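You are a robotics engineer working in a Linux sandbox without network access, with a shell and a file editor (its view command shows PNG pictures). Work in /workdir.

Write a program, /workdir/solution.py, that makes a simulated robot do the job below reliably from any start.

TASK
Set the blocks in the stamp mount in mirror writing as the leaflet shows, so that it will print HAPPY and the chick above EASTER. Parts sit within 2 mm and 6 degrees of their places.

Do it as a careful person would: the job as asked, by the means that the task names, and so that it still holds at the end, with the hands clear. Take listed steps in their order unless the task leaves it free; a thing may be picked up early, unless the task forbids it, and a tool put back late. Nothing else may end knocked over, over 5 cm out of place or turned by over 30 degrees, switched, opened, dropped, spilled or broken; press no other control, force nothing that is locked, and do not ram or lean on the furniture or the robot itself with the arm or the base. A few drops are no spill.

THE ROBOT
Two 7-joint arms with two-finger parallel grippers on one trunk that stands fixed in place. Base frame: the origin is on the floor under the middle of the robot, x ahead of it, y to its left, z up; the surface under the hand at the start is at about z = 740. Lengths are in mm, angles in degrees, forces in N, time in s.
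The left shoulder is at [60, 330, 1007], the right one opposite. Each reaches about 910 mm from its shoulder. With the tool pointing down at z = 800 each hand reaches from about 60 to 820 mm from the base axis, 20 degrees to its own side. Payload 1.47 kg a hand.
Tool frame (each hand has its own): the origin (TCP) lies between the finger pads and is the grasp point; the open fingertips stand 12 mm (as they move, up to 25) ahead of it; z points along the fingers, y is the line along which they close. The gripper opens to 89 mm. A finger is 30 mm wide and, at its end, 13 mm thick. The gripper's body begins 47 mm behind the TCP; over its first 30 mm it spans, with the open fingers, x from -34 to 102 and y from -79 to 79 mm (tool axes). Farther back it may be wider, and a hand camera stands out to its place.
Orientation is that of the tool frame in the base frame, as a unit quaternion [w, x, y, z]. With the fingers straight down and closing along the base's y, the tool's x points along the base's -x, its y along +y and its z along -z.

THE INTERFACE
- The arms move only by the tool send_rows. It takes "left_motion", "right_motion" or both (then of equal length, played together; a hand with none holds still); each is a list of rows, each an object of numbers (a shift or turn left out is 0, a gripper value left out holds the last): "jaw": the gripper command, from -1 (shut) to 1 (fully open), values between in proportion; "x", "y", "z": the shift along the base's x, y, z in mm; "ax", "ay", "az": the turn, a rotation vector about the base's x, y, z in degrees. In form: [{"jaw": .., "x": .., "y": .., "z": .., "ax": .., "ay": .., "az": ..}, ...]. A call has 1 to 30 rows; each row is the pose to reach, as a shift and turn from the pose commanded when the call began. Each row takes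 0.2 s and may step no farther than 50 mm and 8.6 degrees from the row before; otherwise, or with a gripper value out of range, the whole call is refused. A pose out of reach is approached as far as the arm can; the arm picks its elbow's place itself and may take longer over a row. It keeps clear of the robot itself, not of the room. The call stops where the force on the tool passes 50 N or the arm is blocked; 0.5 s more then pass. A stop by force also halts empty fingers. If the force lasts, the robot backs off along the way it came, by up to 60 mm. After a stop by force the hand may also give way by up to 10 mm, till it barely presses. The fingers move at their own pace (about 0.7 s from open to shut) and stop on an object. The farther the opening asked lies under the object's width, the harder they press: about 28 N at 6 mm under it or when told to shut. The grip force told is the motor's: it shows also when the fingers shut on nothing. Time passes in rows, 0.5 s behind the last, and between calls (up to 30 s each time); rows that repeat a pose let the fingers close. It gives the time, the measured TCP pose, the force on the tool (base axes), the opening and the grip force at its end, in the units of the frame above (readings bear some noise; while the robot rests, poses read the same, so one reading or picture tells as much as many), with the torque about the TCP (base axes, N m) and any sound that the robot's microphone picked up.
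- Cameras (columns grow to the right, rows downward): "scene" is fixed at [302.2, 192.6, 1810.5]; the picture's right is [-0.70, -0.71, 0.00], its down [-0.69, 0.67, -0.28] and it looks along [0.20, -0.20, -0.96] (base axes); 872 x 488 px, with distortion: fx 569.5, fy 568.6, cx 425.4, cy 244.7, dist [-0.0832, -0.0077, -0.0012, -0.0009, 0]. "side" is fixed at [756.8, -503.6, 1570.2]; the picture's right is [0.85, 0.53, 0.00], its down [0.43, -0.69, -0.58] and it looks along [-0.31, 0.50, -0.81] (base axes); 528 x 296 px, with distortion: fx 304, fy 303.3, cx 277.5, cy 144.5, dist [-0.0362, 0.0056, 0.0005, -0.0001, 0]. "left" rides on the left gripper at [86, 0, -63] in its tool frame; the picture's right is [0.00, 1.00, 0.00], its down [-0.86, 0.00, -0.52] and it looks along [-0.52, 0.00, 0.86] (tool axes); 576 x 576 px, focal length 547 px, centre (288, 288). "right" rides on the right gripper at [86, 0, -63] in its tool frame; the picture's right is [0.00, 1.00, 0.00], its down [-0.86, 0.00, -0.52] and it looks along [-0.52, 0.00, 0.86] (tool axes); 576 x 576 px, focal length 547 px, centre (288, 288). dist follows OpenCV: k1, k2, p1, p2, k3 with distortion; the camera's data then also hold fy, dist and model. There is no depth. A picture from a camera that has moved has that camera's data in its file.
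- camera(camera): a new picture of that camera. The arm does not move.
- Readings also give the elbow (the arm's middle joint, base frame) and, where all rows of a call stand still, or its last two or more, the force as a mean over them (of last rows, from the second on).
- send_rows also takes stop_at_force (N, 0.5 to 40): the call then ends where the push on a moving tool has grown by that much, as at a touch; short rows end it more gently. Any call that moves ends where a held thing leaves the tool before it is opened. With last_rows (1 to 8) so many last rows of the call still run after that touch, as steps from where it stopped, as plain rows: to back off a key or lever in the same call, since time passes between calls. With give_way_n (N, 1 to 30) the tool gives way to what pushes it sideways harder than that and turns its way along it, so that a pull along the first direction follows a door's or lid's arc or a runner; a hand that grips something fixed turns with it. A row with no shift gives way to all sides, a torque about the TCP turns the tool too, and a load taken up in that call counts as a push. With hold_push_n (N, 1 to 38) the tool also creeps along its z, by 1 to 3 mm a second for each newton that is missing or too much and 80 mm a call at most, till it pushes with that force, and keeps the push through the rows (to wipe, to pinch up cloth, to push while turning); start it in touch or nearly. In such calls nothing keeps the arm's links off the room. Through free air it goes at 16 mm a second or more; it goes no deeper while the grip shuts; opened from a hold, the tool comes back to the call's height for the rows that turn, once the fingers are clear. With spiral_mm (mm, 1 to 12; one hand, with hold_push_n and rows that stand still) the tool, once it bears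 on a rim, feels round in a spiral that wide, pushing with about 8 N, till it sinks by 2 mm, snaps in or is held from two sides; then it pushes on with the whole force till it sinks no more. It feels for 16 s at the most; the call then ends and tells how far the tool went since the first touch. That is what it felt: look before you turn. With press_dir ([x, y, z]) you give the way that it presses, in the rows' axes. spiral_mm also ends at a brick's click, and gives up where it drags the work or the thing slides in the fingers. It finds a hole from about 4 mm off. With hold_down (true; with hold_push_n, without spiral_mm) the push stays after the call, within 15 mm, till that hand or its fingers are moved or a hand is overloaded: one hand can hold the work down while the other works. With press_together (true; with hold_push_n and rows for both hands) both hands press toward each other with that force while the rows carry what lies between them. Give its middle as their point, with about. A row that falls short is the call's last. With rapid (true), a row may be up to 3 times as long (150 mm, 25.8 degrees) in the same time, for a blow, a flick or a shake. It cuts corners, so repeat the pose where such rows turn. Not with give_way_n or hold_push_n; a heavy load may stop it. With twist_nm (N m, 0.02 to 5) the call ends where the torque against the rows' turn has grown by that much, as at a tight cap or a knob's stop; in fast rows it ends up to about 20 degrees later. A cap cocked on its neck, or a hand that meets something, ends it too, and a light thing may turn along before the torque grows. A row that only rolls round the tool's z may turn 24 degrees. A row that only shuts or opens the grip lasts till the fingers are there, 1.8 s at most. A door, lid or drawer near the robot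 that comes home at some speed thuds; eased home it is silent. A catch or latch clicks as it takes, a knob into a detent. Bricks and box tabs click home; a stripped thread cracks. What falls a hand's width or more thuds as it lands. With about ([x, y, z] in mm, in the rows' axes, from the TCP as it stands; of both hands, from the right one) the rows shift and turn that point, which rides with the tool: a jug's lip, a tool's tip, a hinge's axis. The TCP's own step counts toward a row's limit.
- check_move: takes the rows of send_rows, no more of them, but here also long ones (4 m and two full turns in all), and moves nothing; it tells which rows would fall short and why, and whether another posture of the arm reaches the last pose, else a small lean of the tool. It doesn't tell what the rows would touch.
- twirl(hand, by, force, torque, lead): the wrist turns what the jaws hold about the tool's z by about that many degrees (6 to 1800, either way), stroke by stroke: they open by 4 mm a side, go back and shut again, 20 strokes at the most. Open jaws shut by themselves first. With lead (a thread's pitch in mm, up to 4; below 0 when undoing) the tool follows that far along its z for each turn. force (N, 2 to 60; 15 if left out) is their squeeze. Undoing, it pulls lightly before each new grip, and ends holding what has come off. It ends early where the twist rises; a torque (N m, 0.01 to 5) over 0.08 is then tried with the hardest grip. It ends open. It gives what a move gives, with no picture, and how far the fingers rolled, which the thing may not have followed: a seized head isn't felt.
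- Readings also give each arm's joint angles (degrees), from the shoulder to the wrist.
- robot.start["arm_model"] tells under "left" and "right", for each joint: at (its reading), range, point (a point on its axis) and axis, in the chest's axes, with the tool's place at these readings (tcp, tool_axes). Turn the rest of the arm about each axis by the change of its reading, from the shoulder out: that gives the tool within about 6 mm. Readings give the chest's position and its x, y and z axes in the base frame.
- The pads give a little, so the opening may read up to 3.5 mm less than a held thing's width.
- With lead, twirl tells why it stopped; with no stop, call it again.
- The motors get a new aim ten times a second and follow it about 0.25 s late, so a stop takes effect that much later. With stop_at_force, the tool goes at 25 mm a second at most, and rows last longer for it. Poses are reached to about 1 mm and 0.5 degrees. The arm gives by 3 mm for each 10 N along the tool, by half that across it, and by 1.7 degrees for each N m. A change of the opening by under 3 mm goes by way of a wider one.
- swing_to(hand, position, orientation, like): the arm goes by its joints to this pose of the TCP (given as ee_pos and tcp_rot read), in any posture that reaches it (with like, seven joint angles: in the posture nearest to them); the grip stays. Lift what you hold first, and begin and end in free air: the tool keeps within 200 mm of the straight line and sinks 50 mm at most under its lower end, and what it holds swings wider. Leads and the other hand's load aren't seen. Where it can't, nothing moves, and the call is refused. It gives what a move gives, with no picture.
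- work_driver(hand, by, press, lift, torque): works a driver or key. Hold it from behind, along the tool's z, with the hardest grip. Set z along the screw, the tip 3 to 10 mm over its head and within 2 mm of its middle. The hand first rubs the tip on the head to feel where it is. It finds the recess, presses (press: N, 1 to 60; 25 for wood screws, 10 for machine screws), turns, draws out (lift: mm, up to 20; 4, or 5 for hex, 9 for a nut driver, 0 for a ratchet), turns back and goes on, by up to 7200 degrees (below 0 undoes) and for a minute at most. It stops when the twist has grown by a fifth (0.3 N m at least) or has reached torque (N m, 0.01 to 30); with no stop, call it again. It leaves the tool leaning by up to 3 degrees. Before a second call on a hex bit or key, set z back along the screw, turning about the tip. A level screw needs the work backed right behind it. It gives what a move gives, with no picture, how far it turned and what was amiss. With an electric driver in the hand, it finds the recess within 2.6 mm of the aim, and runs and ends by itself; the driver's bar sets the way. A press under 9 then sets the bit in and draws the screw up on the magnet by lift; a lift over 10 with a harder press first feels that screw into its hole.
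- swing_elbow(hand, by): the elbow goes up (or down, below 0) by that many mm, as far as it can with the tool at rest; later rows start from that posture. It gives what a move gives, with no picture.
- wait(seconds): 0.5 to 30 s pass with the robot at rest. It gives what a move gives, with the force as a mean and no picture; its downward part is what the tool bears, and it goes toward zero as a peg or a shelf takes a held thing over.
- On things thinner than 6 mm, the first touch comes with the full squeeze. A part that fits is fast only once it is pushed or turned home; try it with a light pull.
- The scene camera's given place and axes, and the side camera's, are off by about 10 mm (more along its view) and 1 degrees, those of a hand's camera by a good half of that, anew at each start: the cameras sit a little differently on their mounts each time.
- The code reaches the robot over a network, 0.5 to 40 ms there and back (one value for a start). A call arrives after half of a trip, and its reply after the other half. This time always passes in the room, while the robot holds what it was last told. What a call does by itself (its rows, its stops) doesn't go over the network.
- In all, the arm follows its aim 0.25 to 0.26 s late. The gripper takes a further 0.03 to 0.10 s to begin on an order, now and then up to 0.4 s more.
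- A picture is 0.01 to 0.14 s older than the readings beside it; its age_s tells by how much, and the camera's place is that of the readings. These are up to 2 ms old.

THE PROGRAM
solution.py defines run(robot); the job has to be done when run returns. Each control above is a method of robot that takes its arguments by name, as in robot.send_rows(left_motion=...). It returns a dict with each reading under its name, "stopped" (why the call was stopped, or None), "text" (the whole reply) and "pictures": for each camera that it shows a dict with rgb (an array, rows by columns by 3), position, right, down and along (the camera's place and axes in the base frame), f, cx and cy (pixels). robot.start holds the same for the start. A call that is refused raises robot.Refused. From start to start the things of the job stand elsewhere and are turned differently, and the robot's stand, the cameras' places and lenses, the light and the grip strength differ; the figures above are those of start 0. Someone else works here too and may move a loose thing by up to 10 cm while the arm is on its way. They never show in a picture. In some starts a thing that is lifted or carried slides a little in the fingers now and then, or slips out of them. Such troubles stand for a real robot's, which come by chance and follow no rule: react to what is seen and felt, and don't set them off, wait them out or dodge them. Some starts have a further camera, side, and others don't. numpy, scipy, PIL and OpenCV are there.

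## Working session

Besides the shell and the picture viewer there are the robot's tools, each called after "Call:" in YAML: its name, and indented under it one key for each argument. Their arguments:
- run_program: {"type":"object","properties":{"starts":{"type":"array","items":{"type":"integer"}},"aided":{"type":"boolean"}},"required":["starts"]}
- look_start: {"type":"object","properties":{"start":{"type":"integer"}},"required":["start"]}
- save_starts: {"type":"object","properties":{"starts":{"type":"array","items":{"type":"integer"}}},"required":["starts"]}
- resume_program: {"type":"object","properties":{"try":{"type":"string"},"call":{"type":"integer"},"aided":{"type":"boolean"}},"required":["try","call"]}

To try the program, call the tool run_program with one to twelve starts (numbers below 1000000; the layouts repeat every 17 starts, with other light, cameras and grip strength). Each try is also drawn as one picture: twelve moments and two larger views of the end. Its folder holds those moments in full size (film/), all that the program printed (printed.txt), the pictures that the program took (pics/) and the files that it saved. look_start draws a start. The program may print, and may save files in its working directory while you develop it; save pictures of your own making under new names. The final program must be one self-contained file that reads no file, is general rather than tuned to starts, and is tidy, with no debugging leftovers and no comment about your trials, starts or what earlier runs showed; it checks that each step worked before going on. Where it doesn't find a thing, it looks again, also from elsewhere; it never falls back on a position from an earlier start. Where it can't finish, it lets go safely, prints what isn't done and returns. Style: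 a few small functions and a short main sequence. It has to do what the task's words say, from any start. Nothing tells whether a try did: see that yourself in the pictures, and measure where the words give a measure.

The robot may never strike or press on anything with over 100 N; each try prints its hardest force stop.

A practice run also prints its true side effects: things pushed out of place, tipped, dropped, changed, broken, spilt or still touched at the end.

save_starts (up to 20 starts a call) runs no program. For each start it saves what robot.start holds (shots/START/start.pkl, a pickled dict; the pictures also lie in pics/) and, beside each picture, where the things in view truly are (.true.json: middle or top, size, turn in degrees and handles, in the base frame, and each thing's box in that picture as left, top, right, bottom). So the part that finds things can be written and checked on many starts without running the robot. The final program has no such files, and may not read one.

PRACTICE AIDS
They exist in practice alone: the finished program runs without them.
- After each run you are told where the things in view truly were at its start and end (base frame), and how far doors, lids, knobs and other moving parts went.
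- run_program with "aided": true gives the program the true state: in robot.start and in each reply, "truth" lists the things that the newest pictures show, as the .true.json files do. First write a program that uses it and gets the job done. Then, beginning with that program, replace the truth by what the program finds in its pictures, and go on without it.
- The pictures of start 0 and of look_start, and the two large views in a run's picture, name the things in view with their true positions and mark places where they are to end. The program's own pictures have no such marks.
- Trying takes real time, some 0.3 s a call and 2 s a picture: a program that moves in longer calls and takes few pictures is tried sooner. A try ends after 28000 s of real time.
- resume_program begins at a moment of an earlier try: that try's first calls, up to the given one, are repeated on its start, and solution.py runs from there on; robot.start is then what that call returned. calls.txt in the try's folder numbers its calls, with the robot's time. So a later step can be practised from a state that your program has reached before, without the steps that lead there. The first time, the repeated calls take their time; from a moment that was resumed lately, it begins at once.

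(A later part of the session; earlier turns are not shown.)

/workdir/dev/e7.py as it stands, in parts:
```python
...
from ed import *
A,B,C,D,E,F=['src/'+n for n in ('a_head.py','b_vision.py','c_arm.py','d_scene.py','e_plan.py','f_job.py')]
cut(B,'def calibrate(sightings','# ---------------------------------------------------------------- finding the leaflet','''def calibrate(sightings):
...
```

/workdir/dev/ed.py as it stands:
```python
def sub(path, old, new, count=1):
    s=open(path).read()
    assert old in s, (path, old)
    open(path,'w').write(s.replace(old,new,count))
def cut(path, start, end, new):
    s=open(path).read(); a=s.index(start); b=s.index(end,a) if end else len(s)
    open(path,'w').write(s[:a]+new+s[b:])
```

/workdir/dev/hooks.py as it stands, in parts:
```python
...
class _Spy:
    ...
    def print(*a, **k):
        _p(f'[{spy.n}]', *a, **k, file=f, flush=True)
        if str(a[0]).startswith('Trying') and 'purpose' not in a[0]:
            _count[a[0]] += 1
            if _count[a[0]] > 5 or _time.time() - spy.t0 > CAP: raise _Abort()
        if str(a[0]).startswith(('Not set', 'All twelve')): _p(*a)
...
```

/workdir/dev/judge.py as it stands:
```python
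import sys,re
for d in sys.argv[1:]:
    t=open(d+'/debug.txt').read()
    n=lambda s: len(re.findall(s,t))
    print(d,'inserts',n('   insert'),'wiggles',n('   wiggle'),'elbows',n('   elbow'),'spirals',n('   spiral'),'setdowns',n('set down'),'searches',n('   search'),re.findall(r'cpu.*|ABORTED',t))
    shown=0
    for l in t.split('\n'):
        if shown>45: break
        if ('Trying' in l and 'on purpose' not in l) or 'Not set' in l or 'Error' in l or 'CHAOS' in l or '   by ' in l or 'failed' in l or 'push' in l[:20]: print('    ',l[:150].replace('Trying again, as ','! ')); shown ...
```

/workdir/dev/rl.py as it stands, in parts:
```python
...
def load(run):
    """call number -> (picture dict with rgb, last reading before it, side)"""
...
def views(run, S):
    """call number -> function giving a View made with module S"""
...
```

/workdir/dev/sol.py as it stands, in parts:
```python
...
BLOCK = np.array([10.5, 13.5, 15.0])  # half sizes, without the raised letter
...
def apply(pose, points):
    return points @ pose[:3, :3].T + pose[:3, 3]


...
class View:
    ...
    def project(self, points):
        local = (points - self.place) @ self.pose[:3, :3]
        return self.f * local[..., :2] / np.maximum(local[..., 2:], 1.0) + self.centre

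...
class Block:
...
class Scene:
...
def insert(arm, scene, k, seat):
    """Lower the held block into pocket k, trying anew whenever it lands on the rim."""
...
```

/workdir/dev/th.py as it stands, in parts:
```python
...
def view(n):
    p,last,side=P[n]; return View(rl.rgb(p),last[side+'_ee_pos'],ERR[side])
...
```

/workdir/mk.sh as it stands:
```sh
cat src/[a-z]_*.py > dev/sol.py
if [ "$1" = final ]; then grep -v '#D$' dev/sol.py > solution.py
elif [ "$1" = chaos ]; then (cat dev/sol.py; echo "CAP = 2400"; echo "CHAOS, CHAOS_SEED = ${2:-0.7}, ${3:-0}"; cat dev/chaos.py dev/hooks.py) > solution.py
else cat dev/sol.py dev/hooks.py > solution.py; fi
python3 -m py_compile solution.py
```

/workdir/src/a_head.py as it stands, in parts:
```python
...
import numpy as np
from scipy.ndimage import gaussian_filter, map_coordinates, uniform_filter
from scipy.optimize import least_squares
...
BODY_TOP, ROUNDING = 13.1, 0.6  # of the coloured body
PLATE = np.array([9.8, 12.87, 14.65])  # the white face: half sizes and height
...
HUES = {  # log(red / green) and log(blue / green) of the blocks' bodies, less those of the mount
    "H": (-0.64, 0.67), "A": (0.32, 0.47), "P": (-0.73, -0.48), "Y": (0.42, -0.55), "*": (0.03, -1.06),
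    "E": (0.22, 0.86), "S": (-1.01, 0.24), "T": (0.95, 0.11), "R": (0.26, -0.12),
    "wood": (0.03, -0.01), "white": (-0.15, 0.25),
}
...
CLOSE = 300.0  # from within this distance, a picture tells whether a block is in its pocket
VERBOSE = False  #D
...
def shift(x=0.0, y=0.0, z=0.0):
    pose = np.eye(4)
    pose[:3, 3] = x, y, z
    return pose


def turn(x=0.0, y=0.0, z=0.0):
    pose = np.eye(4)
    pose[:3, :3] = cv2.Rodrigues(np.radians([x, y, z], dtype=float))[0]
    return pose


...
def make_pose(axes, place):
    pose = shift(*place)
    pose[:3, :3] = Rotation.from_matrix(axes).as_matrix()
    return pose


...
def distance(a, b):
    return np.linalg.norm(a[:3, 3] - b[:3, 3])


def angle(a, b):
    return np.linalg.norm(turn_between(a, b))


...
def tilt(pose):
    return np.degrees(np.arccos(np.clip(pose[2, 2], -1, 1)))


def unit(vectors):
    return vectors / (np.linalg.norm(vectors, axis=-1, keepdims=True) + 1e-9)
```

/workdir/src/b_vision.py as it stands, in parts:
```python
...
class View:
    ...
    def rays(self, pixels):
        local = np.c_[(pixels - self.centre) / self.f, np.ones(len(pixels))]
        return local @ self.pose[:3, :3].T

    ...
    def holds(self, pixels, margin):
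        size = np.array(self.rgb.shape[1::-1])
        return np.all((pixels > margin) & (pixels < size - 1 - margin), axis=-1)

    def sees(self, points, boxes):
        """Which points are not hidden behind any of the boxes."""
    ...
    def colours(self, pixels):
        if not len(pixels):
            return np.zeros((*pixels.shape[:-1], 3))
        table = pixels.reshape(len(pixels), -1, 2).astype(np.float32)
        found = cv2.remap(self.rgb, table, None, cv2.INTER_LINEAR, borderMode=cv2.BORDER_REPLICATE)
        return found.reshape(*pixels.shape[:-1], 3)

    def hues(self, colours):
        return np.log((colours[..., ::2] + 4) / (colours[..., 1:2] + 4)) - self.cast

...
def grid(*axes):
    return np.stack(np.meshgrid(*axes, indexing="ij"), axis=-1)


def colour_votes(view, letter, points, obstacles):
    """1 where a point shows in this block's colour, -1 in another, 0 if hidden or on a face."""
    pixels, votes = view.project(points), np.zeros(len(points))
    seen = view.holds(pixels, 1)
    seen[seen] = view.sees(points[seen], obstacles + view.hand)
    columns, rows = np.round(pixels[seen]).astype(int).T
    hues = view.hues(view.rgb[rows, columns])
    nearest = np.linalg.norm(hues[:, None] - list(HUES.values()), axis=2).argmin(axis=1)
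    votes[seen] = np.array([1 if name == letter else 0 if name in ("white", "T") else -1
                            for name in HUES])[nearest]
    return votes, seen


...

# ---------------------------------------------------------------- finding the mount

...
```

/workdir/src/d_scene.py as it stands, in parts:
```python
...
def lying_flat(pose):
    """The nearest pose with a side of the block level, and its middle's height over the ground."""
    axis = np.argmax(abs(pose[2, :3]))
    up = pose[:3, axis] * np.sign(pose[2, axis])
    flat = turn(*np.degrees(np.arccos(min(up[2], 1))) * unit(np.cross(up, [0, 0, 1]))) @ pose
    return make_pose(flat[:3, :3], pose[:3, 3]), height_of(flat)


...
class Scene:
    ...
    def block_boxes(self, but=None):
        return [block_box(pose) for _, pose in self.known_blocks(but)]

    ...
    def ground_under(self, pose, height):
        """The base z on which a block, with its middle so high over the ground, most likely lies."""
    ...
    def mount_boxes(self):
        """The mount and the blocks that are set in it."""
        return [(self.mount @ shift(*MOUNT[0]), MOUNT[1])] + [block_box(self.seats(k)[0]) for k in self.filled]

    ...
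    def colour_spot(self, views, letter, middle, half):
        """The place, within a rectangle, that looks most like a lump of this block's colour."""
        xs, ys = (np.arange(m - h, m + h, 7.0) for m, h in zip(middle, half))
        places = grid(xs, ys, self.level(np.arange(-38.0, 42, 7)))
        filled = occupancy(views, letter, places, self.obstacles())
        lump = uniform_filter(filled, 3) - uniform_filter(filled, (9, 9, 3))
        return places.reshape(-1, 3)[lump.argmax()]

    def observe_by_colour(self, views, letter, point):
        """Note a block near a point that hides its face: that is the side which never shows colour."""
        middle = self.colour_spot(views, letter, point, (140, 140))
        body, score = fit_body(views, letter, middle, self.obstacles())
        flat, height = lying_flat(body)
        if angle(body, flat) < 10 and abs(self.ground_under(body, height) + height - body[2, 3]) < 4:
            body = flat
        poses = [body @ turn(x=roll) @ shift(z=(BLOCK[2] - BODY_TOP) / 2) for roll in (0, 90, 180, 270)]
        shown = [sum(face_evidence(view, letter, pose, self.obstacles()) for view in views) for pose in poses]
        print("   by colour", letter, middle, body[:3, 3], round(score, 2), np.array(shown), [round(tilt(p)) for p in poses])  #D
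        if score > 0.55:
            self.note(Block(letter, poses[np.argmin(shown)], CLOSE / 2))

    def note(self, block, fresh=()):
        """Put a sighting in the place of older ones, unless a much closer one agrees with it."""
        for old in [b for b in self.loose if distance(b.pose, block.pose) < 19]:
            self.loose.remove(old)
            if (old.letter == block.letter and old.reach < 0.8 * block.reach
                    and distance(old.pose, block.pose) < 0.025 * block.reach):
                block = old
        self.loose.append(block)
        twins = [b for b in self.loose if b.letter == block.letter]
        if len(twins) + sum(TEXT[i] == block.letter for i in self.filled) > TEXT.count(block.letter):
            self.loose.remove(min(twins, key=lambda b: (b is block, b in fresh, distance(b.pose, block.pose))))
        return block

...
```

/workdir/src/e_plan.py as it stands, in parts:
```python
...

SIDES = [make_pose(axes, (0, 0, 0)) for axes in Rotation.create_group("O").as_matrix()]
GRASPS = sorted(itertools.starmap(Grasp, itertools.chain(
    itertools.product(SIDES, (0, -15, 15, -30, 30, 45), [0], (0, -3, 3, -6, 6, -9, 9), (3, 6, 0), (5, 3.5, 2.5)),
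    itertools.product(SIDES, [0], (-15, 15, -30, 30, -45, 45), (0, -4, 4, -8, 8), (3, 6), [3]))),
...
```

Call:
run_program:
  starts: [0,1,4,5]
  aided: true

```text
start 0: the program ran to its end; ended at 894 s after 527 calls; force stops 0; side effects: none; picture: runs/015_start0/film.png
truly, at the start (base frame, mm): letter block middle [649.0, 40.0, 764.0], turned 15.0 degrees; letter block middle [651.0, 197.0, 764.0], turned -146.0 degrees; letter block middle [382.0, 21.0, 764.0], turned 82.0 degrees; letter block middle [603.0, 363.0, 764.0], turned -49.0 degrees; letter block middle [601.0, 39.0, 764.0], turned -28.0 degrees; chick picture block middle [540.0, -102.0, 764.0], turned -92.0 degrees; letter block middle [346.0, -100.0, 756.0], turned 169.0 degrees; letter block middle [501.0, 224.0, 764.0], turned -60.0 degrees; letter block middle [618.0, -172.0, 764.0], turned 17.0 degrees; letter block middle [394.0, 68.0, 764.0], turned 51.0 degrees; letter block middle [665.0, -297.0, 764.0], turned 117.0 degrees; letter block middle [692.0, 216.0, 764.0], turned -4.0 degrees; stamp mount middle [500.0, 25.0, 767.0], turned -90.0 degrees; stamp parts board middle [530.0, 25.0, 748.0], turned -90.0 degrees
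truly, at the end (base frame, mm): letter block middle [527.0, -42.0, 789.0], turned 90.0 degrees; letter block middle [527.0, -16.0, 789.0], turned -90.0 degrees; letter block middle [527.0, 12.0, 789.0], turned -90.0 degrees; letter block middle [527.0, 38.0, 789.0], turned -90.0 degrees; letter block middle [527.0, 65.0, 789.0], turned -91.0 degrees; chick picture block middle [436.0, -210.0, 761.0], turned 118.0 degrees; letter block middle [346.0, -100.0, 756.0], turned 169.0 degrees; letter block middle [482.0, 139.0, 765.0], turned -62.0 degrees; letter block middle [618.0, -172.0, 764.0], turned 17.0 degrees; letter block middle [394.0, 68.0, 764.0], turned 51.0 degrees; letter block middle [665.0, -297.0, 764.0], turned 117.0 degrees; letter block middle [692.0, 216.0, 764.0], turned -4.0 degrees; stamp mount middle [500.0, 25.0, 767.0], turned -90.0 degrees; stamp parts board middle [530.0, 25.0, 748.0], turned -90.0 degrees; blue t-shirt middle [461.0, -688.0, 763.0]
ABORTED

start 1: the program ran to its end; ended at 1076 s after 604 calls; force stops 0; side effects: stamp block5 is still touched; picture: runs/015_start1/film.png
truly, at the start (base frame, mm): letter block middle [598.0, -83.0, 764.0], turned -63.0 degrees; letter block middle [414.0, 387.0, 764.0], turned -168.0 degrees; letter block middle [403.0, 0.0, 764.0], turned 166.0 degrees; letter block middle [634.0, 157.0, 764.0], turned -21.0 degrees; letter block middle [593.0, -23.0, 764.0], turned 12.0 degrees; chick picture block middle [616.0, 26.0, 764.0], turned -166.0 degrees; letter block middle [368.0, 80.0, 764.0], turned 12.0 degrees; letter block middle [471.0, 345.0, 764.0], turned 86.0 degrees; letter block middle [409.0, -82.0, 764.0], turned -95.0 degrees; letter block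 middle [550.0, 330.0, 764.0], turned -76.0 degrees; letter block middle [463.0, -117.0, 764.0], turned -137.0 degrees; letter block middle [438.0, 296.0, 764.0], turned 109.0 degrees; stamp mount middle [500.0, 75.0, 767.0], turned -90.0 degrees; stamp parts board middle [530.0, 75.0, 748.0], turned -90.0 degrees
truly, at the end (base frame, mm): letter block middle [527.0, 8.0, 789.0], turned 90.0 degrees; letter block middle [414.0, 387.0, 764.0], turned -168.0 degrees; letter block middle [527.0, 88.0, 789.0], turned -91.0 degrees; letter block middle [527.0, 62.0, 789.0], turned -90.0 degrees; letter block middle [527.0, 116.0, 789.0], turned -90.0 degrees; chick picture block middle [712.0, 108.0, 756.0], turned 176.0 degrees; letter block middle [368.0, 80.0, 764.0], turned 12.0 degrees; letter block middle [527.0, 35.0, 789.0], turned -90.0 degrees; letter block middle [409.0, -82.0, 764.0], turned -95.0 degrees; letter block middle [550.0, 330.0, 764.0], turned -76.0 degrees; letter block middle [463.0, -117.0, 764.0], turned -137.0 degrees; letter block middle [438.0, 296.0, 764.0], turned 109.0 degrees; stamp leaflet middle [833.0, -18.0, 873.0], turned -86.0 degrees; stamp parts board middle [530.0, 75.0, 748.0], turned -90.0 degrees; stamp mount middle [500.0, 75.0, 767.0], turned -90.0 degrees
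ABORTED

start 4: the program ran to its end; ended at 2157 s after 1198 calls; force stops 0; side effects: none; picture: runs/015_start4/film.png
truly, at the start (base frame, mm): letter block middle [457.0, -362.0, 764.0], turned 24.0 degrees; letter block middle [561.0, 67.0, 764.0], turned -26.0 degrees; letter block middle [533.0, -34.0, 764.0], turned 53.0 degrees; letter block middle [271.0, 239.0, 764.0], turned -124.0 degrees; letter block middle [278.0, -268.0, 764.0], turned -128.0 degrees; chick picture block middle [472.0, 297.0, 764.0], turned -18.0 degrees; letter block middle [507.0, -344.0, 764.0], turned -7.0 degrees; letter block middle [351.0, 178.0, 764.0], turned -36.0 degrees; letter block middle [516.0, -204.0, 764.0], turned -79.0 degrees; letter block middle [505.0, -92.0, 764.0], turned 145.0 degrees; letter block middle [573.0, -106.0, 764.0], turned 46.0 degrees; letter block middle [374.0, 300.0, 764.0], turned -41.0 degrees; stamp mount middle [400.0, -25.0, 767.0], turned -90.0 degrees; stamp parts board middle [430.0, -25.0, 748.0], turned -90.0 degrees; stamp leaflet middle [756.0, -127.0, 873.0], turned -93.0 degrees
truly, at the end (base frame, mm): letter block middle [427.0, -92.0, 789.0], turned 90.0 degrees; letter block middle [375.0, -65.0, 789.0], turned -91.0 degrees; letter block middle [427.0, -11.0, 789.0], turned -90.0 degrees; letter block middle [427.0, -39.0, 789.0], turned -90.0 degrees; letter block middle [427.0, 16.0, 789.0], turned -90.0 degrees; chick picture block middle [428.0, 42.0, 789.0], turned -90.0 degrees; letter block middle [376.0, 16.0, 789.0], turned -90.0 degrees; letter block middle [427.0, -66.0, 789.0], turned -90.0 degrees; letter block middle [375.0, -39.0, 789.0], turned 90.0 degrees; letter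 block middle [375.0, -11.0, 789.0], turned -90.0 degrees; letter block middle [375.0, -92.0, 789.0], turned -90.0 degrees; letter block middle [386.0, 126.0, 758.0], turned 56.0 degrees; stamp mount middle [400.0, -25.0, 767.0], turned -90.0 degrees; stamp parts board middle [430.0, -25.0, 748.0], turned -90.0 degrees; blue t-shirt middle [361.0, -738.0, 763.0]; checked napkin middle [565.0, -701.0, 755.0]
ABORTED

start 5: the program ran to its end; ended at 1830 s after 1002 calls; force stops 0; side effects: none; picture: runs/015_start5/film.png
truly, at the start (base frame, mm): letter block middle [471.0, -326.0, 764.0], turned -87.0 degrees; letter block middle [583.0, 89.0, 764.0], turned -6.0 degrees; letter block middle [575.0, -81.0, 764.0], turned 79.0 degrees; letter block middle [269.0, -11.0, 764.0], turned -178.0 degrees; letter block middle [480.0, -285.0, 764.0], turned -22.0 degrees; chick picture block middle [566.0, -167.0, 764.0], turned 51.0 degrees; letter block middle [541.0, -337.0, 764.0], turned 123.0 degrees; letter block middle [369.0, 108.0, 764.0], turned 120.0 degrees; letter block middle [585.0, -260.0, 764.0], turned -165.0 degrees; letter block middle [440.0, 320.0, 764.0], turned 3.0 degrees; letter block middle [508.0, -134.0, 764.0], turned 152.0 degrees; letter block middle [262.0, 303.0, 764.0], turned 176.0 degrees; stamp mount middle [400.0, -25.0, 767.0], turned -90.0 degrees; stamp parts board middle [430.0, -25.0, 748.0], turned -90.0 degrees
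truly, at the end (base frame, mm): letter block middle [428.0, -92.0, 789.0], turned 90.0 degrees; letter block middle [428.0, -66.0, 789.0], turned -90.0 degrees; letter block middle [427.0, -11.0, 789.0], turned -90.0 degrees; letter block middle [428.0, -38.0, 789.0], turned -90.0 degrees; letter block middle [427.0, 16.0, 789.0], turned -90.0 degrees; chick picture block middle [427.0, 42.0, 789.0], turned -90.0 degrees; letter block middle [376.0, 15.0, 789.0], turned -90.0 degrees; letter block middle [375.0, -65.0, 789.0], turned -90.0 degrees; letter block middle [376.0, -38.0, 789.0], turned -90.0 degrees; letter block middle [376.0, -11.0, 789.0], turned -90.0 degrees; letter block middle [376.0, -92.0, 789.0], turned -90.0 degrees; letter block middle [375.0, 98.0, 758.0], turned -67.0 degrees; stamp mount middle [401.0, -25.0, 767.0], turned -90.0 degrees; stamp parts board middle [430.0, -25.0, 748.0], turned -90.0 degrees; blue t-shirt middle [361.0, -738.0, 763.0]; checked napkin middle [565.0, -701.0, 755.0]
ABORTED
```

```bash
cd /workdir; python3 dev/judge.py runs/015*
```

```text
runs/015_start0 inserts 5 wiggles 1 elbows 8 spirals 0 setdowns 2 searches 72 ['ABORTED', 'cpu 197 real 973']
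     [78] CHAOS H [571.4 -14.  861.5] ([614.0, -25.0, 758.0], 102.0, 90)
     [106]    by colour H [613.4  -21.   761.97] [613.43 -22.93 759.7 ] 0.83 [-0.84  0.54  0.5   0.17] [90, 90, 90, 90]
     [157] CHAOS A [514.7  93.2 862.5] ([482.0, 139.0, 765.0], -62.0, 73)
     [182]    by colour A [486.7  142.2  768.97] [483.83 140.72 765.89] 0.66 [-1.48  0.    0.14  1.5 ] [70, 160, 110, 20]
     [213] CHAOS P [538.   71.5 862.7] ([601.0, 39.0, 764.0], -28.0, 0)
     [239]    by colour A [489.   141.5  768.97] [483.81 140.8  766.69] 0.65 [ 1.36  0.12  0.   -1.41] [25, 115, 155, 65]
     [239]    by face A [483.03 140.32 766.21] 70
     [266] ! P is not where it was.
     [294]    by colour P [661.14 154.42 761.97] [661.01 154.91 759.36] 0.75 [ 0.35  0.27 -1.39  0.31] [90, 90, 90, 90]
     [294]    by face P [660.93 154.39 758.47] 90
     [348] CHAOS Y [536.   66.  859.7] ([553.0, 56.0, 802.0], -68.0, 0)
     [374]    by colour A [487.   143.   768.97] [483.61 140.11 764.2 ] 0.65 [ 0.    0.15  1.5  -1.14] [160, 110, 20, 70]
     [374]    by face A [483.03 140.45 767.09] 65
     [408] CHAOS * [535.7 -15.8 861.4] ([482.0, 139.0, 765.0], -62.0, 73)
     [434]    by colour * [ 479.7  -155.8   803.97] [ 464.48 -176.02  788.87] 0.36 [-0.66  0.    0.   -0.86] [9, 86, 171, 94]
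     [512]    by colour * [ 439.9  -209.62  747.97] [ 437.22 -208.39  763.25] 0.64 [ 0.    0.21  0.63 -1.19] [170, 99, 10, 81]
     [512]    by face * [ 436.89 -209.92  761.47] 90
     [522] ! the left hand did not get to its goal: fell short.
     [523] ! the left hand did not get to its goal: fell short.
     [524] ! the left hand did not get to its goal: fell short.
     [525] ! the left hand did not get to its goal: fell short.
     [526] ! the left hand did not get to its goal: fell short.
     [527] ! the left hand did not get to its goal: fell short.
runs/015_start1 inserts 5 wiggles 1 elbows 15 spirals 0 setdowns 2 searches 89 ['ABORTED', 'cpu 249 real 1167']
     [81] CHAOS H [562.2 -38.3 860.5] ([593.0, -23.0, 764.0], 12.0, 0)
     [107]    by colour H [569.2  -94.3  768.85] [565.52 -92.1  765.6 ] 0.86 [0.   0.22 1.7  0.71] [180, 90, 0, 90]
     [215] CHAOS P [500.8  70.  859.6] ([485.0, 56.0, 802.0], -129.0, 0)
     [273] CHAOS * [536.7 137.1 858.9] ([710.0, 105.0, 756.0], -180.0, 107)
     [299]    by colour * [669.7   95.1  782.85] [689.15 101.4  772.54] 0.38 [-0.13 -1.2   0.    0.  ] [71, 68, 109, 112]
     [379]    by colour * [712.61 105.88 761.85] [709.31 104.58 759.54] 0.74 [ 0.   -0.17  0.39  0.69] [162, 103, 18, 77]
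     [386] ! * is not between the fingers.
     [413]    by colour * [710.14 105.01 761.85] [708.49 104.59 759.57] 0.75 [ 0.53 -0.19  0.    0.7 ] [17, 104, 163, 76]
     [422] ! * is not between the fingers.
     [450]    by colour * [709.31 105.01 761.85] [709.27 104.34 759.43] 0.74 [ 0.   -0.17  0.47  0.7 ] [163, 104, 17, 76]
     [461] ! * is not between the fingers.
     [492]    by colour * [710.09 104.74 761.85] [709.38 106.65 758.58] 0.74 [ 0.    0.14  0.82 -0.04] [153, 116, 27, 64]
     [501] ! * is not between the fingers.
     [529]    by colour * [710.2  106.87 761.85] [709.68 108.01 758.46] 0.74 [0.06 0.48 0.23 0.  ] [122, 35, 58, 145]
     [529] ! there is no room to take hold of *.
     [554]    by colour * [709.73 107.46 761.85] [710.22 107.53 758.45] 0.74 [ 0.81 -0.04  0.    0.16] [26, 66, 154, 114]
     [563] ! * is not between the fingers.
     [594]    by colour * [711.06 107.78 761.85] [710.82 108.53 758.49] 0.75 [ 0.    0.16  0.83 -0.01] [154, 115, 26, 65]
     [604] ! * is not between the fingers.
runs/015_start4 inserts 11 wiggles 3 elbows 12 spirals 0 setdowns 7 searches 186 ['ABORTED', 'cpu 514 real 2400']
     [144] CHAOS P [452.3 -16.8 860. ] ([456.0, -17.0, 802.0], -155.0, 0)
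     [181] CHAOS Y [372.4 -86.7 857.7] ([334.0, -171.0, 758.0], -152.0, 90)
     [206]    by colour Y [ 337.4  -163.7   762.12] [ 333.99 -168.66  754.24] 0.52 [ 0.    0.18  0.38 -0.5 ] [175, 94, 5, 86]
     [288] CHAOS * [428.1  46.  860. ] ([435.0, 135.0, 764.0], 71.0, 180)
     [313]    by colour * [435.1  130.   769.12] [434.34 133.37 764.52] 0.73 [1.48 0.32 0.   0.28] [12, 85, 168, 95]
     [332] ! * is not where it was.
     [360]    by colour * [440.71 207.94 748.12] [441.45 213.31 762.64] 0.67 [0.24 0.51 0.   0.26] [0, 90, 180, 90]
     [378] ! * is not where it was.
     [406]    by colour * [440.71 214.94 755.12] [440.26 216.4  763.81] 0.73 [0.   0.46 1.41 0.18] [180, 90, 0, 90]
     [429] ! * is not where it was.
     [457]    by colour * [433.72 244.94 748.12] [434.71 244.21 761.79] 0.65 [ 0.76 -0.21  0.    0.  ] [52, 38, 128, 142]
     [461] ! * is not where it was.
     [488]    by colour * [435.29 244.21 748.12] [434.66 244.21 763.9 ] 0.64 [ 1.03  0.45  0.   -0.84] [0, 90, 180, 90]
     [493] ! * is not where it was.
     [521]    by colour * [428.61 244.18 762.12] [435.31 243.82 764.06] 0.66 [ 1.04 -0.84  0.    0.48] [0, 90, 180, 90]
     [569] CHAOS E [375.1 -89.6 861.4] ([505.0, -92.0, 764.0], 145.0, 0)
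     [654] CHAOS T [445.8 -53.7 860.9] ([491.0, -57.0, 758.0], 88.0, 90)
     [679]    by colour T [487.8  -53.7  762.12] [489.15 -55.43 763.41] 0.7 [ 0.    0.23  0.33 -0.33] [180, 90, 0, 90]
     [684] ! T is not where it was.
     [713]    by colour T [490.05 -55.73 762.12] [488.32 -55.92 763.23] 0.69 [0.   0.35 0.61 0.32] [180, 90, 0, 90]
     [735] ! T is not where it was.
     [747] ! T is not between the fingers.
     [788] CHAOS E [396.5 -26.1 859.1] ([401.0, -26.0, 812.0], -76.0, 43)
     [814]    by colour E [396.5  -26.1  811.12] [399.47 -27.34 810.19] 0.7 [ 0.94 -1.91  0.   -0.08] [55, 49, 125, 131]
     [814]    by face E [401.76 -26.61 812.43] 42
     [833] ! there is no steady view of E.
     [888] CHAOS R [373.4  45.4 859.3] ([386.0, 126.0, 758.0], 56.0, 90)
     [913]    by colour R [394.4  122.4  755.12] [386.92 125.18 759.02] 0.54 [-0.26  0.48  0.65  0.21] [90, 90, 90, 90]
     [993]    by colour R [395.68 124.93 748.12] [386.79 124.88 758.55] 0.45 [-0.76  0.28  0.46  0.48] [90, 90, 90, 90]
     [1017]    by colour R [387.4  129.4  748.12] [385.11 124.84 757.93] 0.53 [-0.31  0.4   0.65  0.29] [90, 90, 90, 90]
     [1099]    by colour R [388.68 117.93 748.12] [387.19 125.9  758.65] 0.45 [-0.58  0.28  0.53  0.48] [90, 90, 90, 90]
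     [1123]    by colour R [394.4  122.4  755.12] [387.   124.55 759.43] 0.53 [ 0.64  0.46 -0.31  0.18] [90, 90, 90, 90]
runs/015_start5 inserts 11 wiggles 4 elbows 11 spirals 1 setdowns 3 searches 162 ['ABORTED', 'cpu 457 real 2081']
     [77] CHAOS H [ 437.1 -139.1  858.5] ([435.0, -158.0, 764.0], 134.0, 0)
     [116] CHAOS A [425.6 -62.1 858.9] ([450.0, -44.0, 802.0], -78.0, 0)
     [153] CHAOS P [460.4 -44.7 860.6] ([534.0, -54.0, 758.0], -113.0, 90)
     [180]    by colour P [530.4  -58.7  761.61] [532.82 -54.8  758.93] 0.77 [-0.46  0.17  0.7   0.63] [90, 90, 90, 90]
     [207] ! P is not where it was.
     [235]    by colour P [533.67 -54.38 761.61] [530.43 -55.15 762.72] 0.75 [0.   0.41 0.46 0.51] [180, 90, 0, 90]
     [334] CHAOS E [ 393.1 -115.4  857.6] ([408.0, -165.0, 758.0], 178.0, 90)
     [361]    by colour E [ 407.1  -164.4   761.61] [ 407.55 -163.51  762.85] 0.71 [ 0.44  0.02  0.   -0.57] [0, 90, 180, 90]
     [414] CHAOS S [393.4 -52.6 861.3] ([401.0, -84.0, 811.0], 91.0, 51)
     [440]    by colour E [ 407.4  -171.6   747.61] [ 406.62 -163.21  760.06] 0.64 [0.53 0.   0.   0.63] [44, 134, 136, 46]
     [440]    by colour S [407.4  -80.6  810.61] [402.5  -83.01 808.84] 0.72 [ 0.8  -2.78 -0.   -0.09] [38, 52, 142, 128]
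     [440]    by face E [ 407.77 -164.43  762.85] 90
     [440]    by face S [402.1  -83.39 809.33] 51
     [510] ! E is not between the fingers.
     [537]    by colour E [ 405.97 -163.36  761.61] [ 407.6  -160.86  762.76] 0.71 [ 0.   -0.8   0.54 -0.06] [180, 90, 0, 90]
     [545] ! E is not between the fingers.
     [574]    by colour E [ 407.81 -161.78  761.61] [ 408.52 -160.34  762.89] 0.71 [ 0.   -0.76  0.41 -0.09] [180, 90, 0, 90]
     [574]    by face E [ 408.67 -160.86  758.11] 90
     [581] ! E is not between the fingers.
     [608]    by colour E [ 408.82 -161.24  761.61] [ 407.43 -159.26  763.06] 0.71 [ 0.   -0.12  0.42 -0.74] [180, 90, 0, 90]
     [608]    by face E [ 409.37 -159.33  758.11] 90
     [659] CHAOS R [374.1  42.6 861.1] ([375.0, 98.0, 758.0], -67.0, 90)
     [687]    by colour R [381.1   98.6  761.61] [378.12  96.07 758.43] 0.52 [-0.47  0.27 -0.03  0.45] [90, 90, 90, 90]
     [767]    by colour R [381.53  97.26 761.61] [376.89  96.23 760.27] 0.59 [ 0.78 -0.91  0.    0.09] [38, 82, 142, 98]
     [767] ! there is no room to take hold of R.
     [791]    by colour R [383.67  97.15 761.61] [377.45  95.92 760.33] 0.59 [ 0.9  -0.8   0.    0.09] [38, 86, 142, 94]
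     [791] ! there is no room to take hold of R.
     [815]    by colour R [384.21  96.83 761.61] [377.12  96.05 760.91] 0.56 [ 0.   -0.86  0.78  0.11] [143, 86, 37, 94]
     [815] ! there is no room to take hold of R.
     [839]    by colour R [383.89  96.97 761.61] [376.51  96.19 759.84] 0.56 [ 0.77 -0.96  0.    0.07] [40, 81, 140, 99]
     [839] ! there is no room to take hold of R.
     [863]    by colour R [383.31  97.11 761.61] [377.44  95.47 760.2 ] 0.56 [ 0.01 -0.89  0.8   0.03] [133, 80, 47, 100]
     [863] ! there is no room to take hold of R.
     [887]    by colour R [384.28  96.39 761.61] [377.63  96.15 759.7 ] 0.6 [ 0.79 -0.91  0.    0.05] [36, 78, 144, 102]
     [892] ! R is not where it was.
     [922]    by colour R [384.46  97.07 761.61] [377.05  96.11 760.82] 0.54 [ 0.8 -0.8  0.   0.1] [39, 87, 141, 93]
     [1002]    by colour R [381.53  97.26 761.61] [376.85  96.14 760.12] 0.59 [ 0.8  -0.91  0.    0.08] [40, 81, 140, 99]
     [1002] ! there is no room to take hold of R.
```

```bash
cd /workdir && cat > dev/mkev.py <<'E'
"""collect colour-fit events with truth -> dev/events.pkl"""
import sys; sys.path.insert(0,'dev'); import rl, numpy as np, pickle
ev=[]
for run in sys.argv[1:]:
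    L,P=rl.load(run)
    for n,st,letter,point,count in pickle.load(open(run+'/states.pkl','rb')):
        ns=[m for m in sorted(P) if m<=n and P[m][2]!='scene'][-count:]
        things={}
        for m in ns:
            t=L[m-1][3]['truth']; t=t['things'] if isinstance(t,dict) else t
            for x in t:
                if 'block' in x['name']: things[tuple(x['centre'])]=x
        odd=[x for x in things.values() if x['tilt']>15]
        ev.append(dict(run=run,n=n,st=st,letter=letter,point=point,ns=ns,odd=odd))
        print(len(ev)-1,run[5:],n,letter,[(x['centre'],x['yaw'],x['tilt']) for x in odd])
print(odd[0])
pickle.dump(ev,open('dev/events.pkl','wb'))
E
python3 dev/mkev.py runs/015*
```

```text
0 015_start0 106 H [([614.0, -25.0, 758.0], 102.0, 90)]
1 015_start0 182 A [([482.0, 139.0, 765.0], -62.0, 73)]
2 015_start0 239 A [([660.0, 154.0, 758.0], 39.0, 90), ([482.0, 139.0, 765.0], -62.0, 73)]
3 015_start0 294 P [([660.0, 154.0, 758.0], 51.0, 90), ([482.0, 139.0, 765.0], -62.0, 73)]
4 015_start0 374 A [([482.0, 139.0, 765.0], -62.0, 73)]
5 015_start0 434 * [([436.0, -210.0, 761.0], 118.0, 90), ([482.0, 139.0, 765.0], -62.0, 73)]
6 015_start0 512 * [([436.0, -210.0, 761.0], 118.0, 90), ([482.0, 139.0, 765.0], -62.0, 73)]
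7 015_start1 107 H [([566.0, -92.0, 764.0], -136.0, 180)]
8 015_start1 299 * [([710.0, 105.0, 756.0], -180.0, 107)]
9 015_start1 379 * [([710.0, 105.0, 756.0], -180.0, 107)]
10 015_start1 413 * [([710.0, 105.0, 756.0], -180.0, 107)]
11 015_start1 450 * [([710.0, 104.0, 756.0], -180.0, 107)]
12 015_start1 492 * [([710.0, 107.0, 756.0], -180.0, 107)]
13 015_start1 529 * [([711.0, 108.0, 755.0], -180.0, 107)]
14 015_start1 554 * [([711.0, 108.0, 755.0], -180.0, 107)]
15 015_start1 594 * [([712.0, 109.0, 755.0], -180.0, 106)]
16 015_start4 206 Y [([334.0, -171.0, 758.0], -152.0, 90)]
17 015_start4 313 * [([435.0, 135.0, 764.0], 71.0, 180)]
18 015_start4 360 * [([441.0, 216.0, 758.0], -103.0, 90)]
19 015_start4 406 * [([441.0, 216.0, 764.0], 91.0, 180)]
20 015_start4 457 * [([437.0, 244.0, 761.0], 90.0, 90)]
21 015_start4 488 * [([437.0, 244.0, 761.0], 90.0, 90)]
22 015_start4 521 * [([437.0, 244.0, 761.0], 90.0, 90)]
23 015_start4 679 T [([491.0, -57.0, 758.0], 88.0, 90)]
24 015_start4 713 T [([491.0, -57.0, 758.0], 88.0, 90)]
25 015_start4 814 E [([401.0, -26.0, 812.0], -76.0, 43)]
26 015_start4 913 R [([386.0, 126.0, 758.0], 56.0, 90)]
27 015_start4 993 R [([386.0, 126.0, 758.0], 56.0, 90)]
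28 015_start4 1017 R [([386.0, 126.0, 758.0], 56.0, 90)]
29 015_start4 1099 R [([386.0, 126.0, 758.0], 56.0, 90)]
30 015_start4 1123 R [([386.0, 126.0, 758.0], 56.0, 90)]
31 015_start5 180 P [([534.0, -54.0, 758.0], -113.0, 90)]
32 015_start5 235 P [([534.0, -54.0, 758.0], 16.0, 90)]
33 015_start5 361 E [([408.0, -165.0, 758.0], 178.0, 90)]
34 015_start5 440 E [([408.0, -165.0, 758.0], -63.0, 90), ([401.0, -84.0, 811.0], 91.0, 51)]
35 015_start5 440 S [([408.0, -165.0, 758.0], -63.0, 90), ([401.0, -84.0, 811.0], 91.0, 51)]
36 015_start5 537 E [([409.0, -162.0, 758.0], -99.0, 90)]
37 015_start5 574 E [([410.0, -162.0, 758.0], -62.0, 90)]
38 015_start5 608 E [([410.0, -160.0, 758.0], -58.0, 90)]
39 015_start5 687 R [([375.0, 98.0, 758.0], -67.0, 90)]
40 015_start5 767 R [([375.0, 98.0, 758.0], -67.0, 90)]
41 015_start5 791 R [([375.0, 98.0, 758.0], -67.0, 90)]
42 015_start5 815 R [([375.0, 98.0, 758.0], -67.0, 90)]
43 015_start5 839 R [([375.0, 98.0, 758.0], -67.0, 90)]
44 015_start5 863 R [([375.0, 98.0, 758.0], -67.0, 90)]
45 015_start5 887 R [([375.0, 98.0, 758.0], -67.0, 90)]
46 015_start5 922 R [([375.0, 98.0, 758.0], -67.0, 90)]
47 015_start5 1002 R [([375.0, 98.0, 758.0], -67.0, 90)]
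{'name': 'letter block', 'centre': [375.0, 98.0, 758.0], 'size': [21.0, 27.0, 32.0], 'yaw': -67.0, 'tilt': 90, 'foot_top_z': [748.0, 769.0]}
```

```bash
cd /workdir && cat > dev/evlib.py <<'E'
import sys; sys.path.insert(0,'dev'); import rl, numpy as np, pickle, cv2, functools, sol
from sol import *
np.set_printoptions(precision=2, suppress=True, linewidth=200)
EV=pickle.load(open('dev/events.pkl','rb'))
@functools.lru_cache(2)
def getter(run): return rl.views(run,sol)[2]
def scene_of(d):
    s=Scene(); s.site=d['mount']; s.mount,s.leaflet,s.filled=d['mount'],d['leaflet'],set(d['filled']); s.loose=[Block(*b) for b in d['loose']]; s.surveyed=True; return s
def event(i):
    e=EV[i]; g=getter(e['run']); return e, scene_of(e['st']), [g(n) for n in e['ns']]
def truth_of(e):
    c={('A',1):None}
    pick={2:1,3:0,5:0,6:0,34:0,35:1}
    i=[k for k,x in enumerate(EV) if x is e][0]
    return e['odd'][pick.get(i,0)]
CORN=np.array(list(itertools.product((-1,1),repeat=3)))*BLOCK
EDG=[(a,b) for a in range(8) for b in range(a) if bin(a^b).count('1')==1]
def strip(views,centre,pose=None,half=50,size=150,label=''):
    ims=[]
    for v in views:
        c=v.project(np.array(centre,float)); k=size/(2*half)
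        M=np.array([[k,0,size/2-k*c[0]],[0,k,size/2-k*c[1]]])
        im=cv2.warpAffine(v.rgb.clip(0,255).astype(np.uint8)[...,::-1].copy(),M,(size,size))
        if pose is not None:
            p=(v.project(apply(pose,CORN))@M[:,:2].T+M[:,2]).round().astype(int)
            for a,b in EDG:
                cv2.line(im,tuple(p[a].tolist()),tuple(p[b].tolist()),(255,255,0) if a&1 and b&1 else (0,0,0),1)
        ims.append(im)
    while len(ims)<8: ims.append(np.zeros_like(ims[0]))
    im=np.hstack(ims[:8]); cv2.putText(im,label,(3,14),0,0.5,(0,255,255),1); return im
E
cat > dev/t_ev.py <<'E'
import sys; sys.path.insert(0,'dev')
from evlib import *
rows=[]
for i in map(int,sys.argv[1:]):
    e,s,vs=event(i); t=truth_of(e); rows.append(strip(vs,t['centre'],label=f"{i} {e['letter']}",half=60))
cv2.imwrite('v/ev.png',np.vstack(rows))
E
sh mk.sh; python3 dev/t_ev.py 9 16 21 23 26 36 40
```

```text
(no output)
```

View /workdir/v/ev.png

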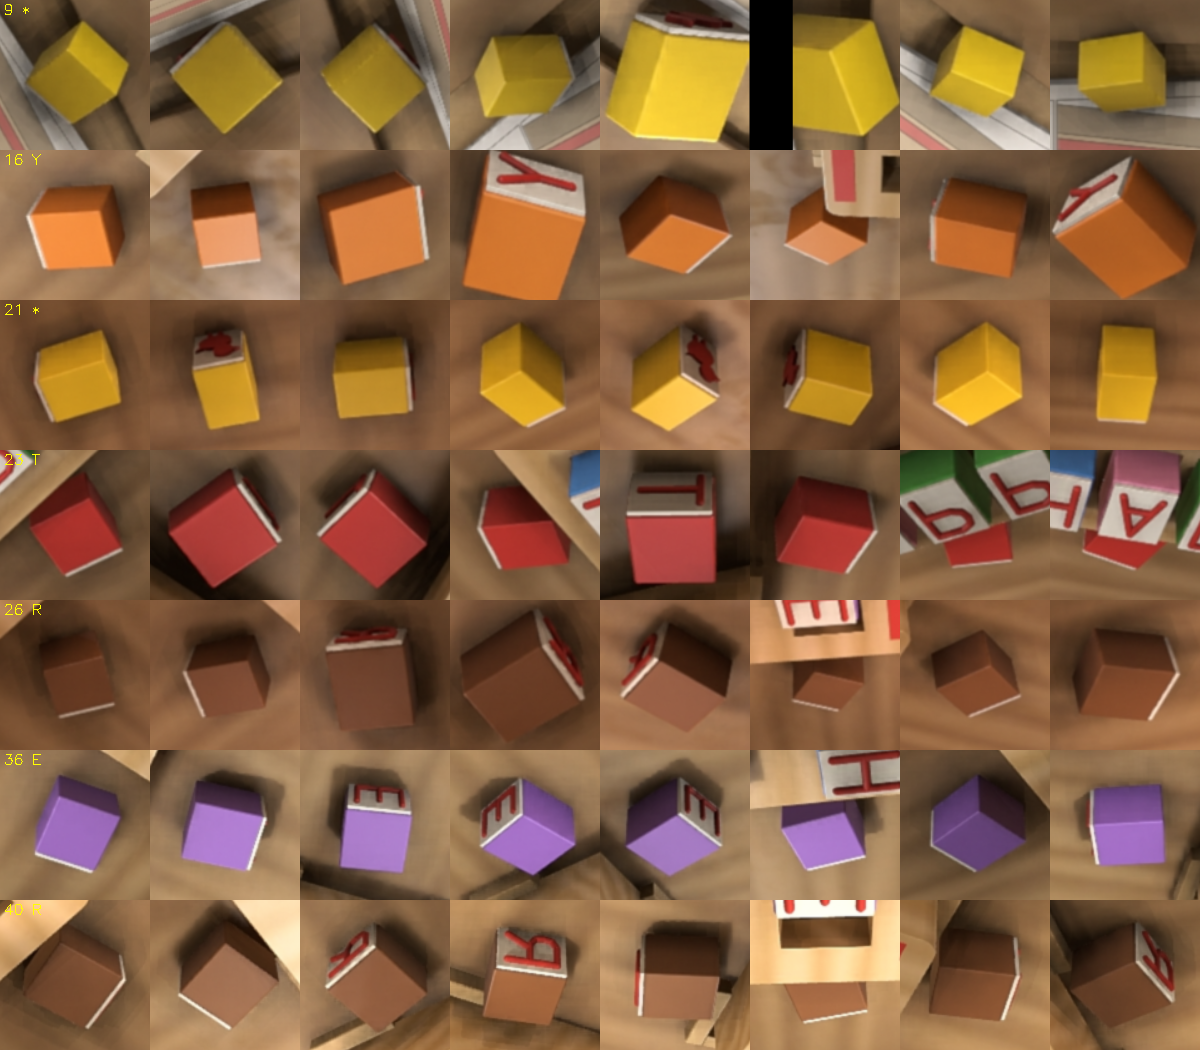

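```bash
cd /workdir && cat > dev/e8.py <<'E'
import sys; sys.path.insert(0,'dev')
from ed import *
A,B,C,D,E,F=['src/'+n for n in ('a_head.py','b_vision.py','c_arm.py','d_scene.py','e_plan.py','f_job.py')]
cut(B,'def colour_votes(','# ---------------------------------------------------------------- finding the mount','''def hue_names(view, colours):
    """For each colour, the letter of the block that it is likest, or "wood" or "white"."""
    gaps = np.linalg.norm(view.hues(colours)[..., None, :] - list(HUES.values()), axis=-1)
    return np.array(list(HUES))[gaps.argmin(axis=-1)]


def colour_votes(view, letter, points, obstacles):
    """1 where a point shows in this block's colour, -1 in another, 0 if hidden or on a face."""
    pixels, votes = view.project(points), np.zeros(len(points))
    seen = view.holds(pixels, 1)
    seen[seen] = view.sees(points[seen], obstacles + view.hand)
    columns, rows = np.round(pixels[seen]).astype(int).T
    names = hue_names(view, view.rgb[rows, columns])
    votes[seen] = np.where(names == letter, 1, np.where(np.isin(names, ("white", "T")), 0, -1))
    return votes


def occupancy(views, letter, places, obstacles):
    """For a grid of places, how likely each is to lie inside a block of this colour."""
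    votes = np.array([colour_votes(view, letter, places.reshape(-1, 3), obstacles) for view in views])
    share = (np.sum(votes > 0, axis=0) + 0.3) / (np.sum(votes != 0, axis=0) + 0.6)
    return share.reshape(places.shape[:-1]) ** 2


def loop(corners):
    """Points all round a quadrangle."""
    corners = np.array(corners, float)
    return np.concatenate([np.linspace(a, b, 4, endpoint=False) for a, b in zip(corners, np.roll(corners, -1, 0))])


def block_skin():
    """The outlines, anticlockwise from outside, of a block's five coloured sides, its face, and the face's four rims."""
    x, y = BLOCK[:2] - 0.15
    low, high, top = ([(a * x, b * y, z) for a, b in ((1, 1), (-1, 1), (-1, -1), (1, -1))]
                      for z in (-BLOCK[2], BODY_TOP, PLATE[2]))
    walls, rims = ([[a[k - 1], a[k], b[k], b[k - 1]] for k in range(4)] for a, b in ((low, high), (high, top)))
    return np.array([loop(corners) for corners in [low[::-1], *walls, top, *rims]])


SKIN = block_skin()
TURNS = [make_pose(axes, (0, 0, 0)) for axes in Rotation.create_group("O").as_matrix()]


class Patch:
    """The part of a picture round a point, ready to tell how well a block would match it."""

    def __init__(self, view, letter, point, obstacles):
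        self.view, reach = view, np.linalg.norm(point - view.place)
        self.scale = view.f / reach / 2  # pixels of the picture to one of the patch, which is 0.5 mm
        self.corner = view.project(point) - 90 * self.scale
        pixels = self.corner + grid(np.arange(180), np.arange(180))[..., ::-1] * self.scale
        ahead = view.place + unit(view.rays(pixels.reshape(-1, 2))) * (reach - 10)
        seen = view.holds(pixels, 1) & view.sees(ahead, obstacles + view.hand).reshape(180, 180)
        names = hue_names(view, view.colours(pixels))
        body = np.where(names == letter, 1.0, -1.0)
        face = np.where(names == "white", 1.0, np.where(names == letter, -1.0, 0.0))
        self.sums = [np.cumsum(gaussian_filter(votes * seen, 1), axis=1, dtype=np.float32) for votes in (body, face, 1.0)]

    def match(self, skins):
        """For each skin, the area that shows as it should less that which does not, and the whole area."""
        at = ((self.view.project(skins) - self.corner) / self.scale).astype(np.float32)
        rise = (np.roll(at[..., 1], 1, -1) - np.roll(at[..., 1], -1, -1)) / 2
        front = np.sum(at[..., 0] * rise, axis=-1) > 0
        body, face, area = (
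            np.sum(cv2.remap(sums, at[:, part].reshape(len(at), -1, 2), None, cv2.INTER_LINEAR,
                             borderMode=cv2.BORDER_REPLICATE).reshape(rise[:, part].shape)
                   * rise[:, part] * front[:, part, None], axis=(1, 2))
            for sums, part in zip(self.sums, (slice(5), slice(5, None), slice(None))))
        return body + face, area


def match_body(patches, turns, places):
    skins = np.einsum("nij,skj->nski", turns.as_matrix(), SKIN, optimize=True) + places[:, None, None]
    return np.sum([patch.match(skins.astype(np.float32)) for patch in patches], axis=0)


def climb(patches, poses, spreads, random):
    """The best match that is reached by jiggling each of these poses, ever less; and its pose."""
    turns, places = Rotation.from_matrix(np.array(poses)[:, :3, :3]), np.array(poses)[:, :3, 3]
    parents = np.repeat(np.arange(len(poses)), 40)
    for spread in spreads:
        steps = random.normal(0, spread, (len(parents), 6))
        scores, _ = match_body(patches, Rotation.from_rotvec(steps[:, 3:] / 12) * turns[parents],
                               places[parents] + steps[:, :3])
        best = np.argsort(-scores.reshape(len(poses), -1), axis=1)[:, :5, None]
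        steps = np.take_along_axis(steps.reshape(len(poses), -1, 6), best, axis=1).mean(axis=1)
        turns, places = Rotation.from_rotvec(steps[:, 3:] / 12) * turns, places + steps[:, :3]
    scores, areas = match_body(patches, turns, places)
    k = scores.argmax()
    print("      climb", np.sort(scores)[::-1][:8] / areas[k]) if VERBOSE else None  #D
    return scores[k] / max(areas[k], 1), make_pose(turns[k].as_matrix(), places[k])


def fit_body(views, letter, point, obstacles):
    """The pose near a point in which a block best covers what shows its colour, after how well it does."""
    patches = [Patch(view, letter, point, obstacles) for view in views if view.holds(view.project(point), -30)]
    if len(patches) < 3:
        return 0.0, None
    random = np.random.default_rng(0)
    _, pose = climb(patches, [shift(*point) @ turn(*random.uniform(-90, 90, 3)) for _ in range(16)],
                    np.geomspace(5, 1, 10), random)
    return climb(patches, [pose @ other for other in TURNS], np.geomspace(2, 0.3, 10), random)


''')
cut(D,'    def observe_by_colour(','    def note(','''    def observe_by_colour(self, views, letter, point):
        """Note a block near a point from its outline in several pictures, whichever way it lies."""
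        middle = self.colour_spot(views, letter, point, (140, 140))
        score, pose = fit_body(views, letter, middle, self.mount_boxes()[:1] + self.block_boxes())
        print("   by colour", letter, middle, round(score, 2), pose is not None and (pose[:3, 3], round(tilt(pose))))  #D
        if score > 0.4:
            flat, height = lying_flat(pose)
            flat[2, 3] = self.ground_under(pose, height) + height
            self.note(Block(letter, flat if angle(pose, flat) < 7 and distance(pose, flat) < 3 else pose, CLOSE / 2))

''')
cut(E,'SIDES = [','GRASPS =','')
sub(E,'itertools.product(SIDES,','itertools.product(TURNS,',2)
sub(A,'from scipy.ndimage import gaussian_filter, map_coordinates, uniform_filter','from scipy.ndimage import gaussian_filter, uniform_filter')
E
python3 dev/e8.py && sh mk.sh && cat > dev/t_ev2.py <<'E'
import sys,time; sys.path.insert(0,'dev')
from evlib import *
rows=[]
sol.VERBOSE='-v' in sys.argv
for i in [int(a) for a in sys.argv[1:] if a[0]!='-']:
    e,s,vs=event(i); t=truth_of(e); t0=time.time()
    mid=s.colour_spot(vs,e['letter'],e['point'],(140,140)); t1=time.time()
    sc,p=fit_body(vs,e['letter'],mid,s.mount_boxes()[:1]+s.block_boxes())
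    if p is None: print(i,'none'); continue
    print(i,e['letter'],round(sc,2),'spot',mid-t['centre'],'err',apply(p,np.array([0,0,1.]))-t['centre'],'tilt',round(tilt(p)),t['tilt'],'up',p[2,:3],round(t1-t0,1),round(time.time()-t1,1))
    rows.append(strip(vs,t['centre'],p,label=f"{i} {e['letter']}",half=60))
cv2.imwrite('v/ev.png',np.vstack(rows[:8]))
E
python3 dev/t_ev2.py 9 16 21 23 26 36 40 -v
```

```text
      climb [0.69 0.67 0.67 0.67 0.66 0.66 0.66 0.65]
      climb [0.73 0.72 0.69 0.69 0.68 0.68 0.67 0.67]
9 * 0.73 spot [2.61 0.88 5.85] err [0.84 0.26 0.24] tilt 103 107 up [-0.94  0.25 -0.22] 0.9 5.6
      climb [0.53 0.53 0.49 0.49 0.48 0.48 0.45 0.38]
      climb [0.53 0.53 0.5  0.5  0.41 0.41 0.4  0.4 ]
16 Y 0.53 spot [3.4  7.3  4.12] err [ 0.07 -0.2   0.25] tilt 86 90 up [-0.99 -0.12  0.07] 1.0 5.6
      climb [0.69 0.69 0.68 0.68 0.6  0.56 0.56 0.56]
      climb [0.69 0.69 0.61 0.61 0.57 0.57 0.56 0.49]
21 * 0.69 spot [ -1.71   0.21 -12.88] err [0.85 0.14 0.18] tilt 88 90 up [0.01 1.   0.04] 1.1 5.8
      climb [0.77 0.76 0.73 0.7  0.69 0.67 0.66 0.65]
      climb [0.79 0.77 0.72 0.71 0.69 0.69 0.67 0.67]
23 T 0.79 spot [-3.2   3.3   4.12] err [ 0.13  0.22 -0.09] tilt 90 90 up [ 1.   -0.02  0.01] 0.9 5.1
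      climb [0.52 0.5  0.5  0.5  0.49 0.49 0.48 0.46]
      climb [0.52 0.52 0.47 0.47 0.45 0.45 0.44 0.43]
26 R 0.52 spot [ 8.4   3.4  -2.88] err [ 0.25 -0.45 -0.31] tilt 87 90 up [-1.   -0.03  0.05] 1.0 5.5
      climb [0.71 0.71 0.71 0.7  0.7  0.66 0.65 0.65]
      climb [0.72 0.72 0.66 0.66 0.56 0.55 0.55 0.55]
36 E 0.72 spot [-3.03 -1.36  3.61] err [-0.18 -0.54  0.21] tilt 88 90 up [1.   0.06 0.04] 1.0 5.2
      climb [0.59 0.58 0.57 0.54 0.52 0.51 0.47 0.46]
      climb [0.59 0.59 0.55 0.55 0.48 0.47 0.47 0.47]
40 R 0.59 spot [ 6.53 -0.74  3.61] err [ 0.64  0.23 -0.63] tilt 87 90 up [-1.   -0.03  0.04] 1.0 5.7
```

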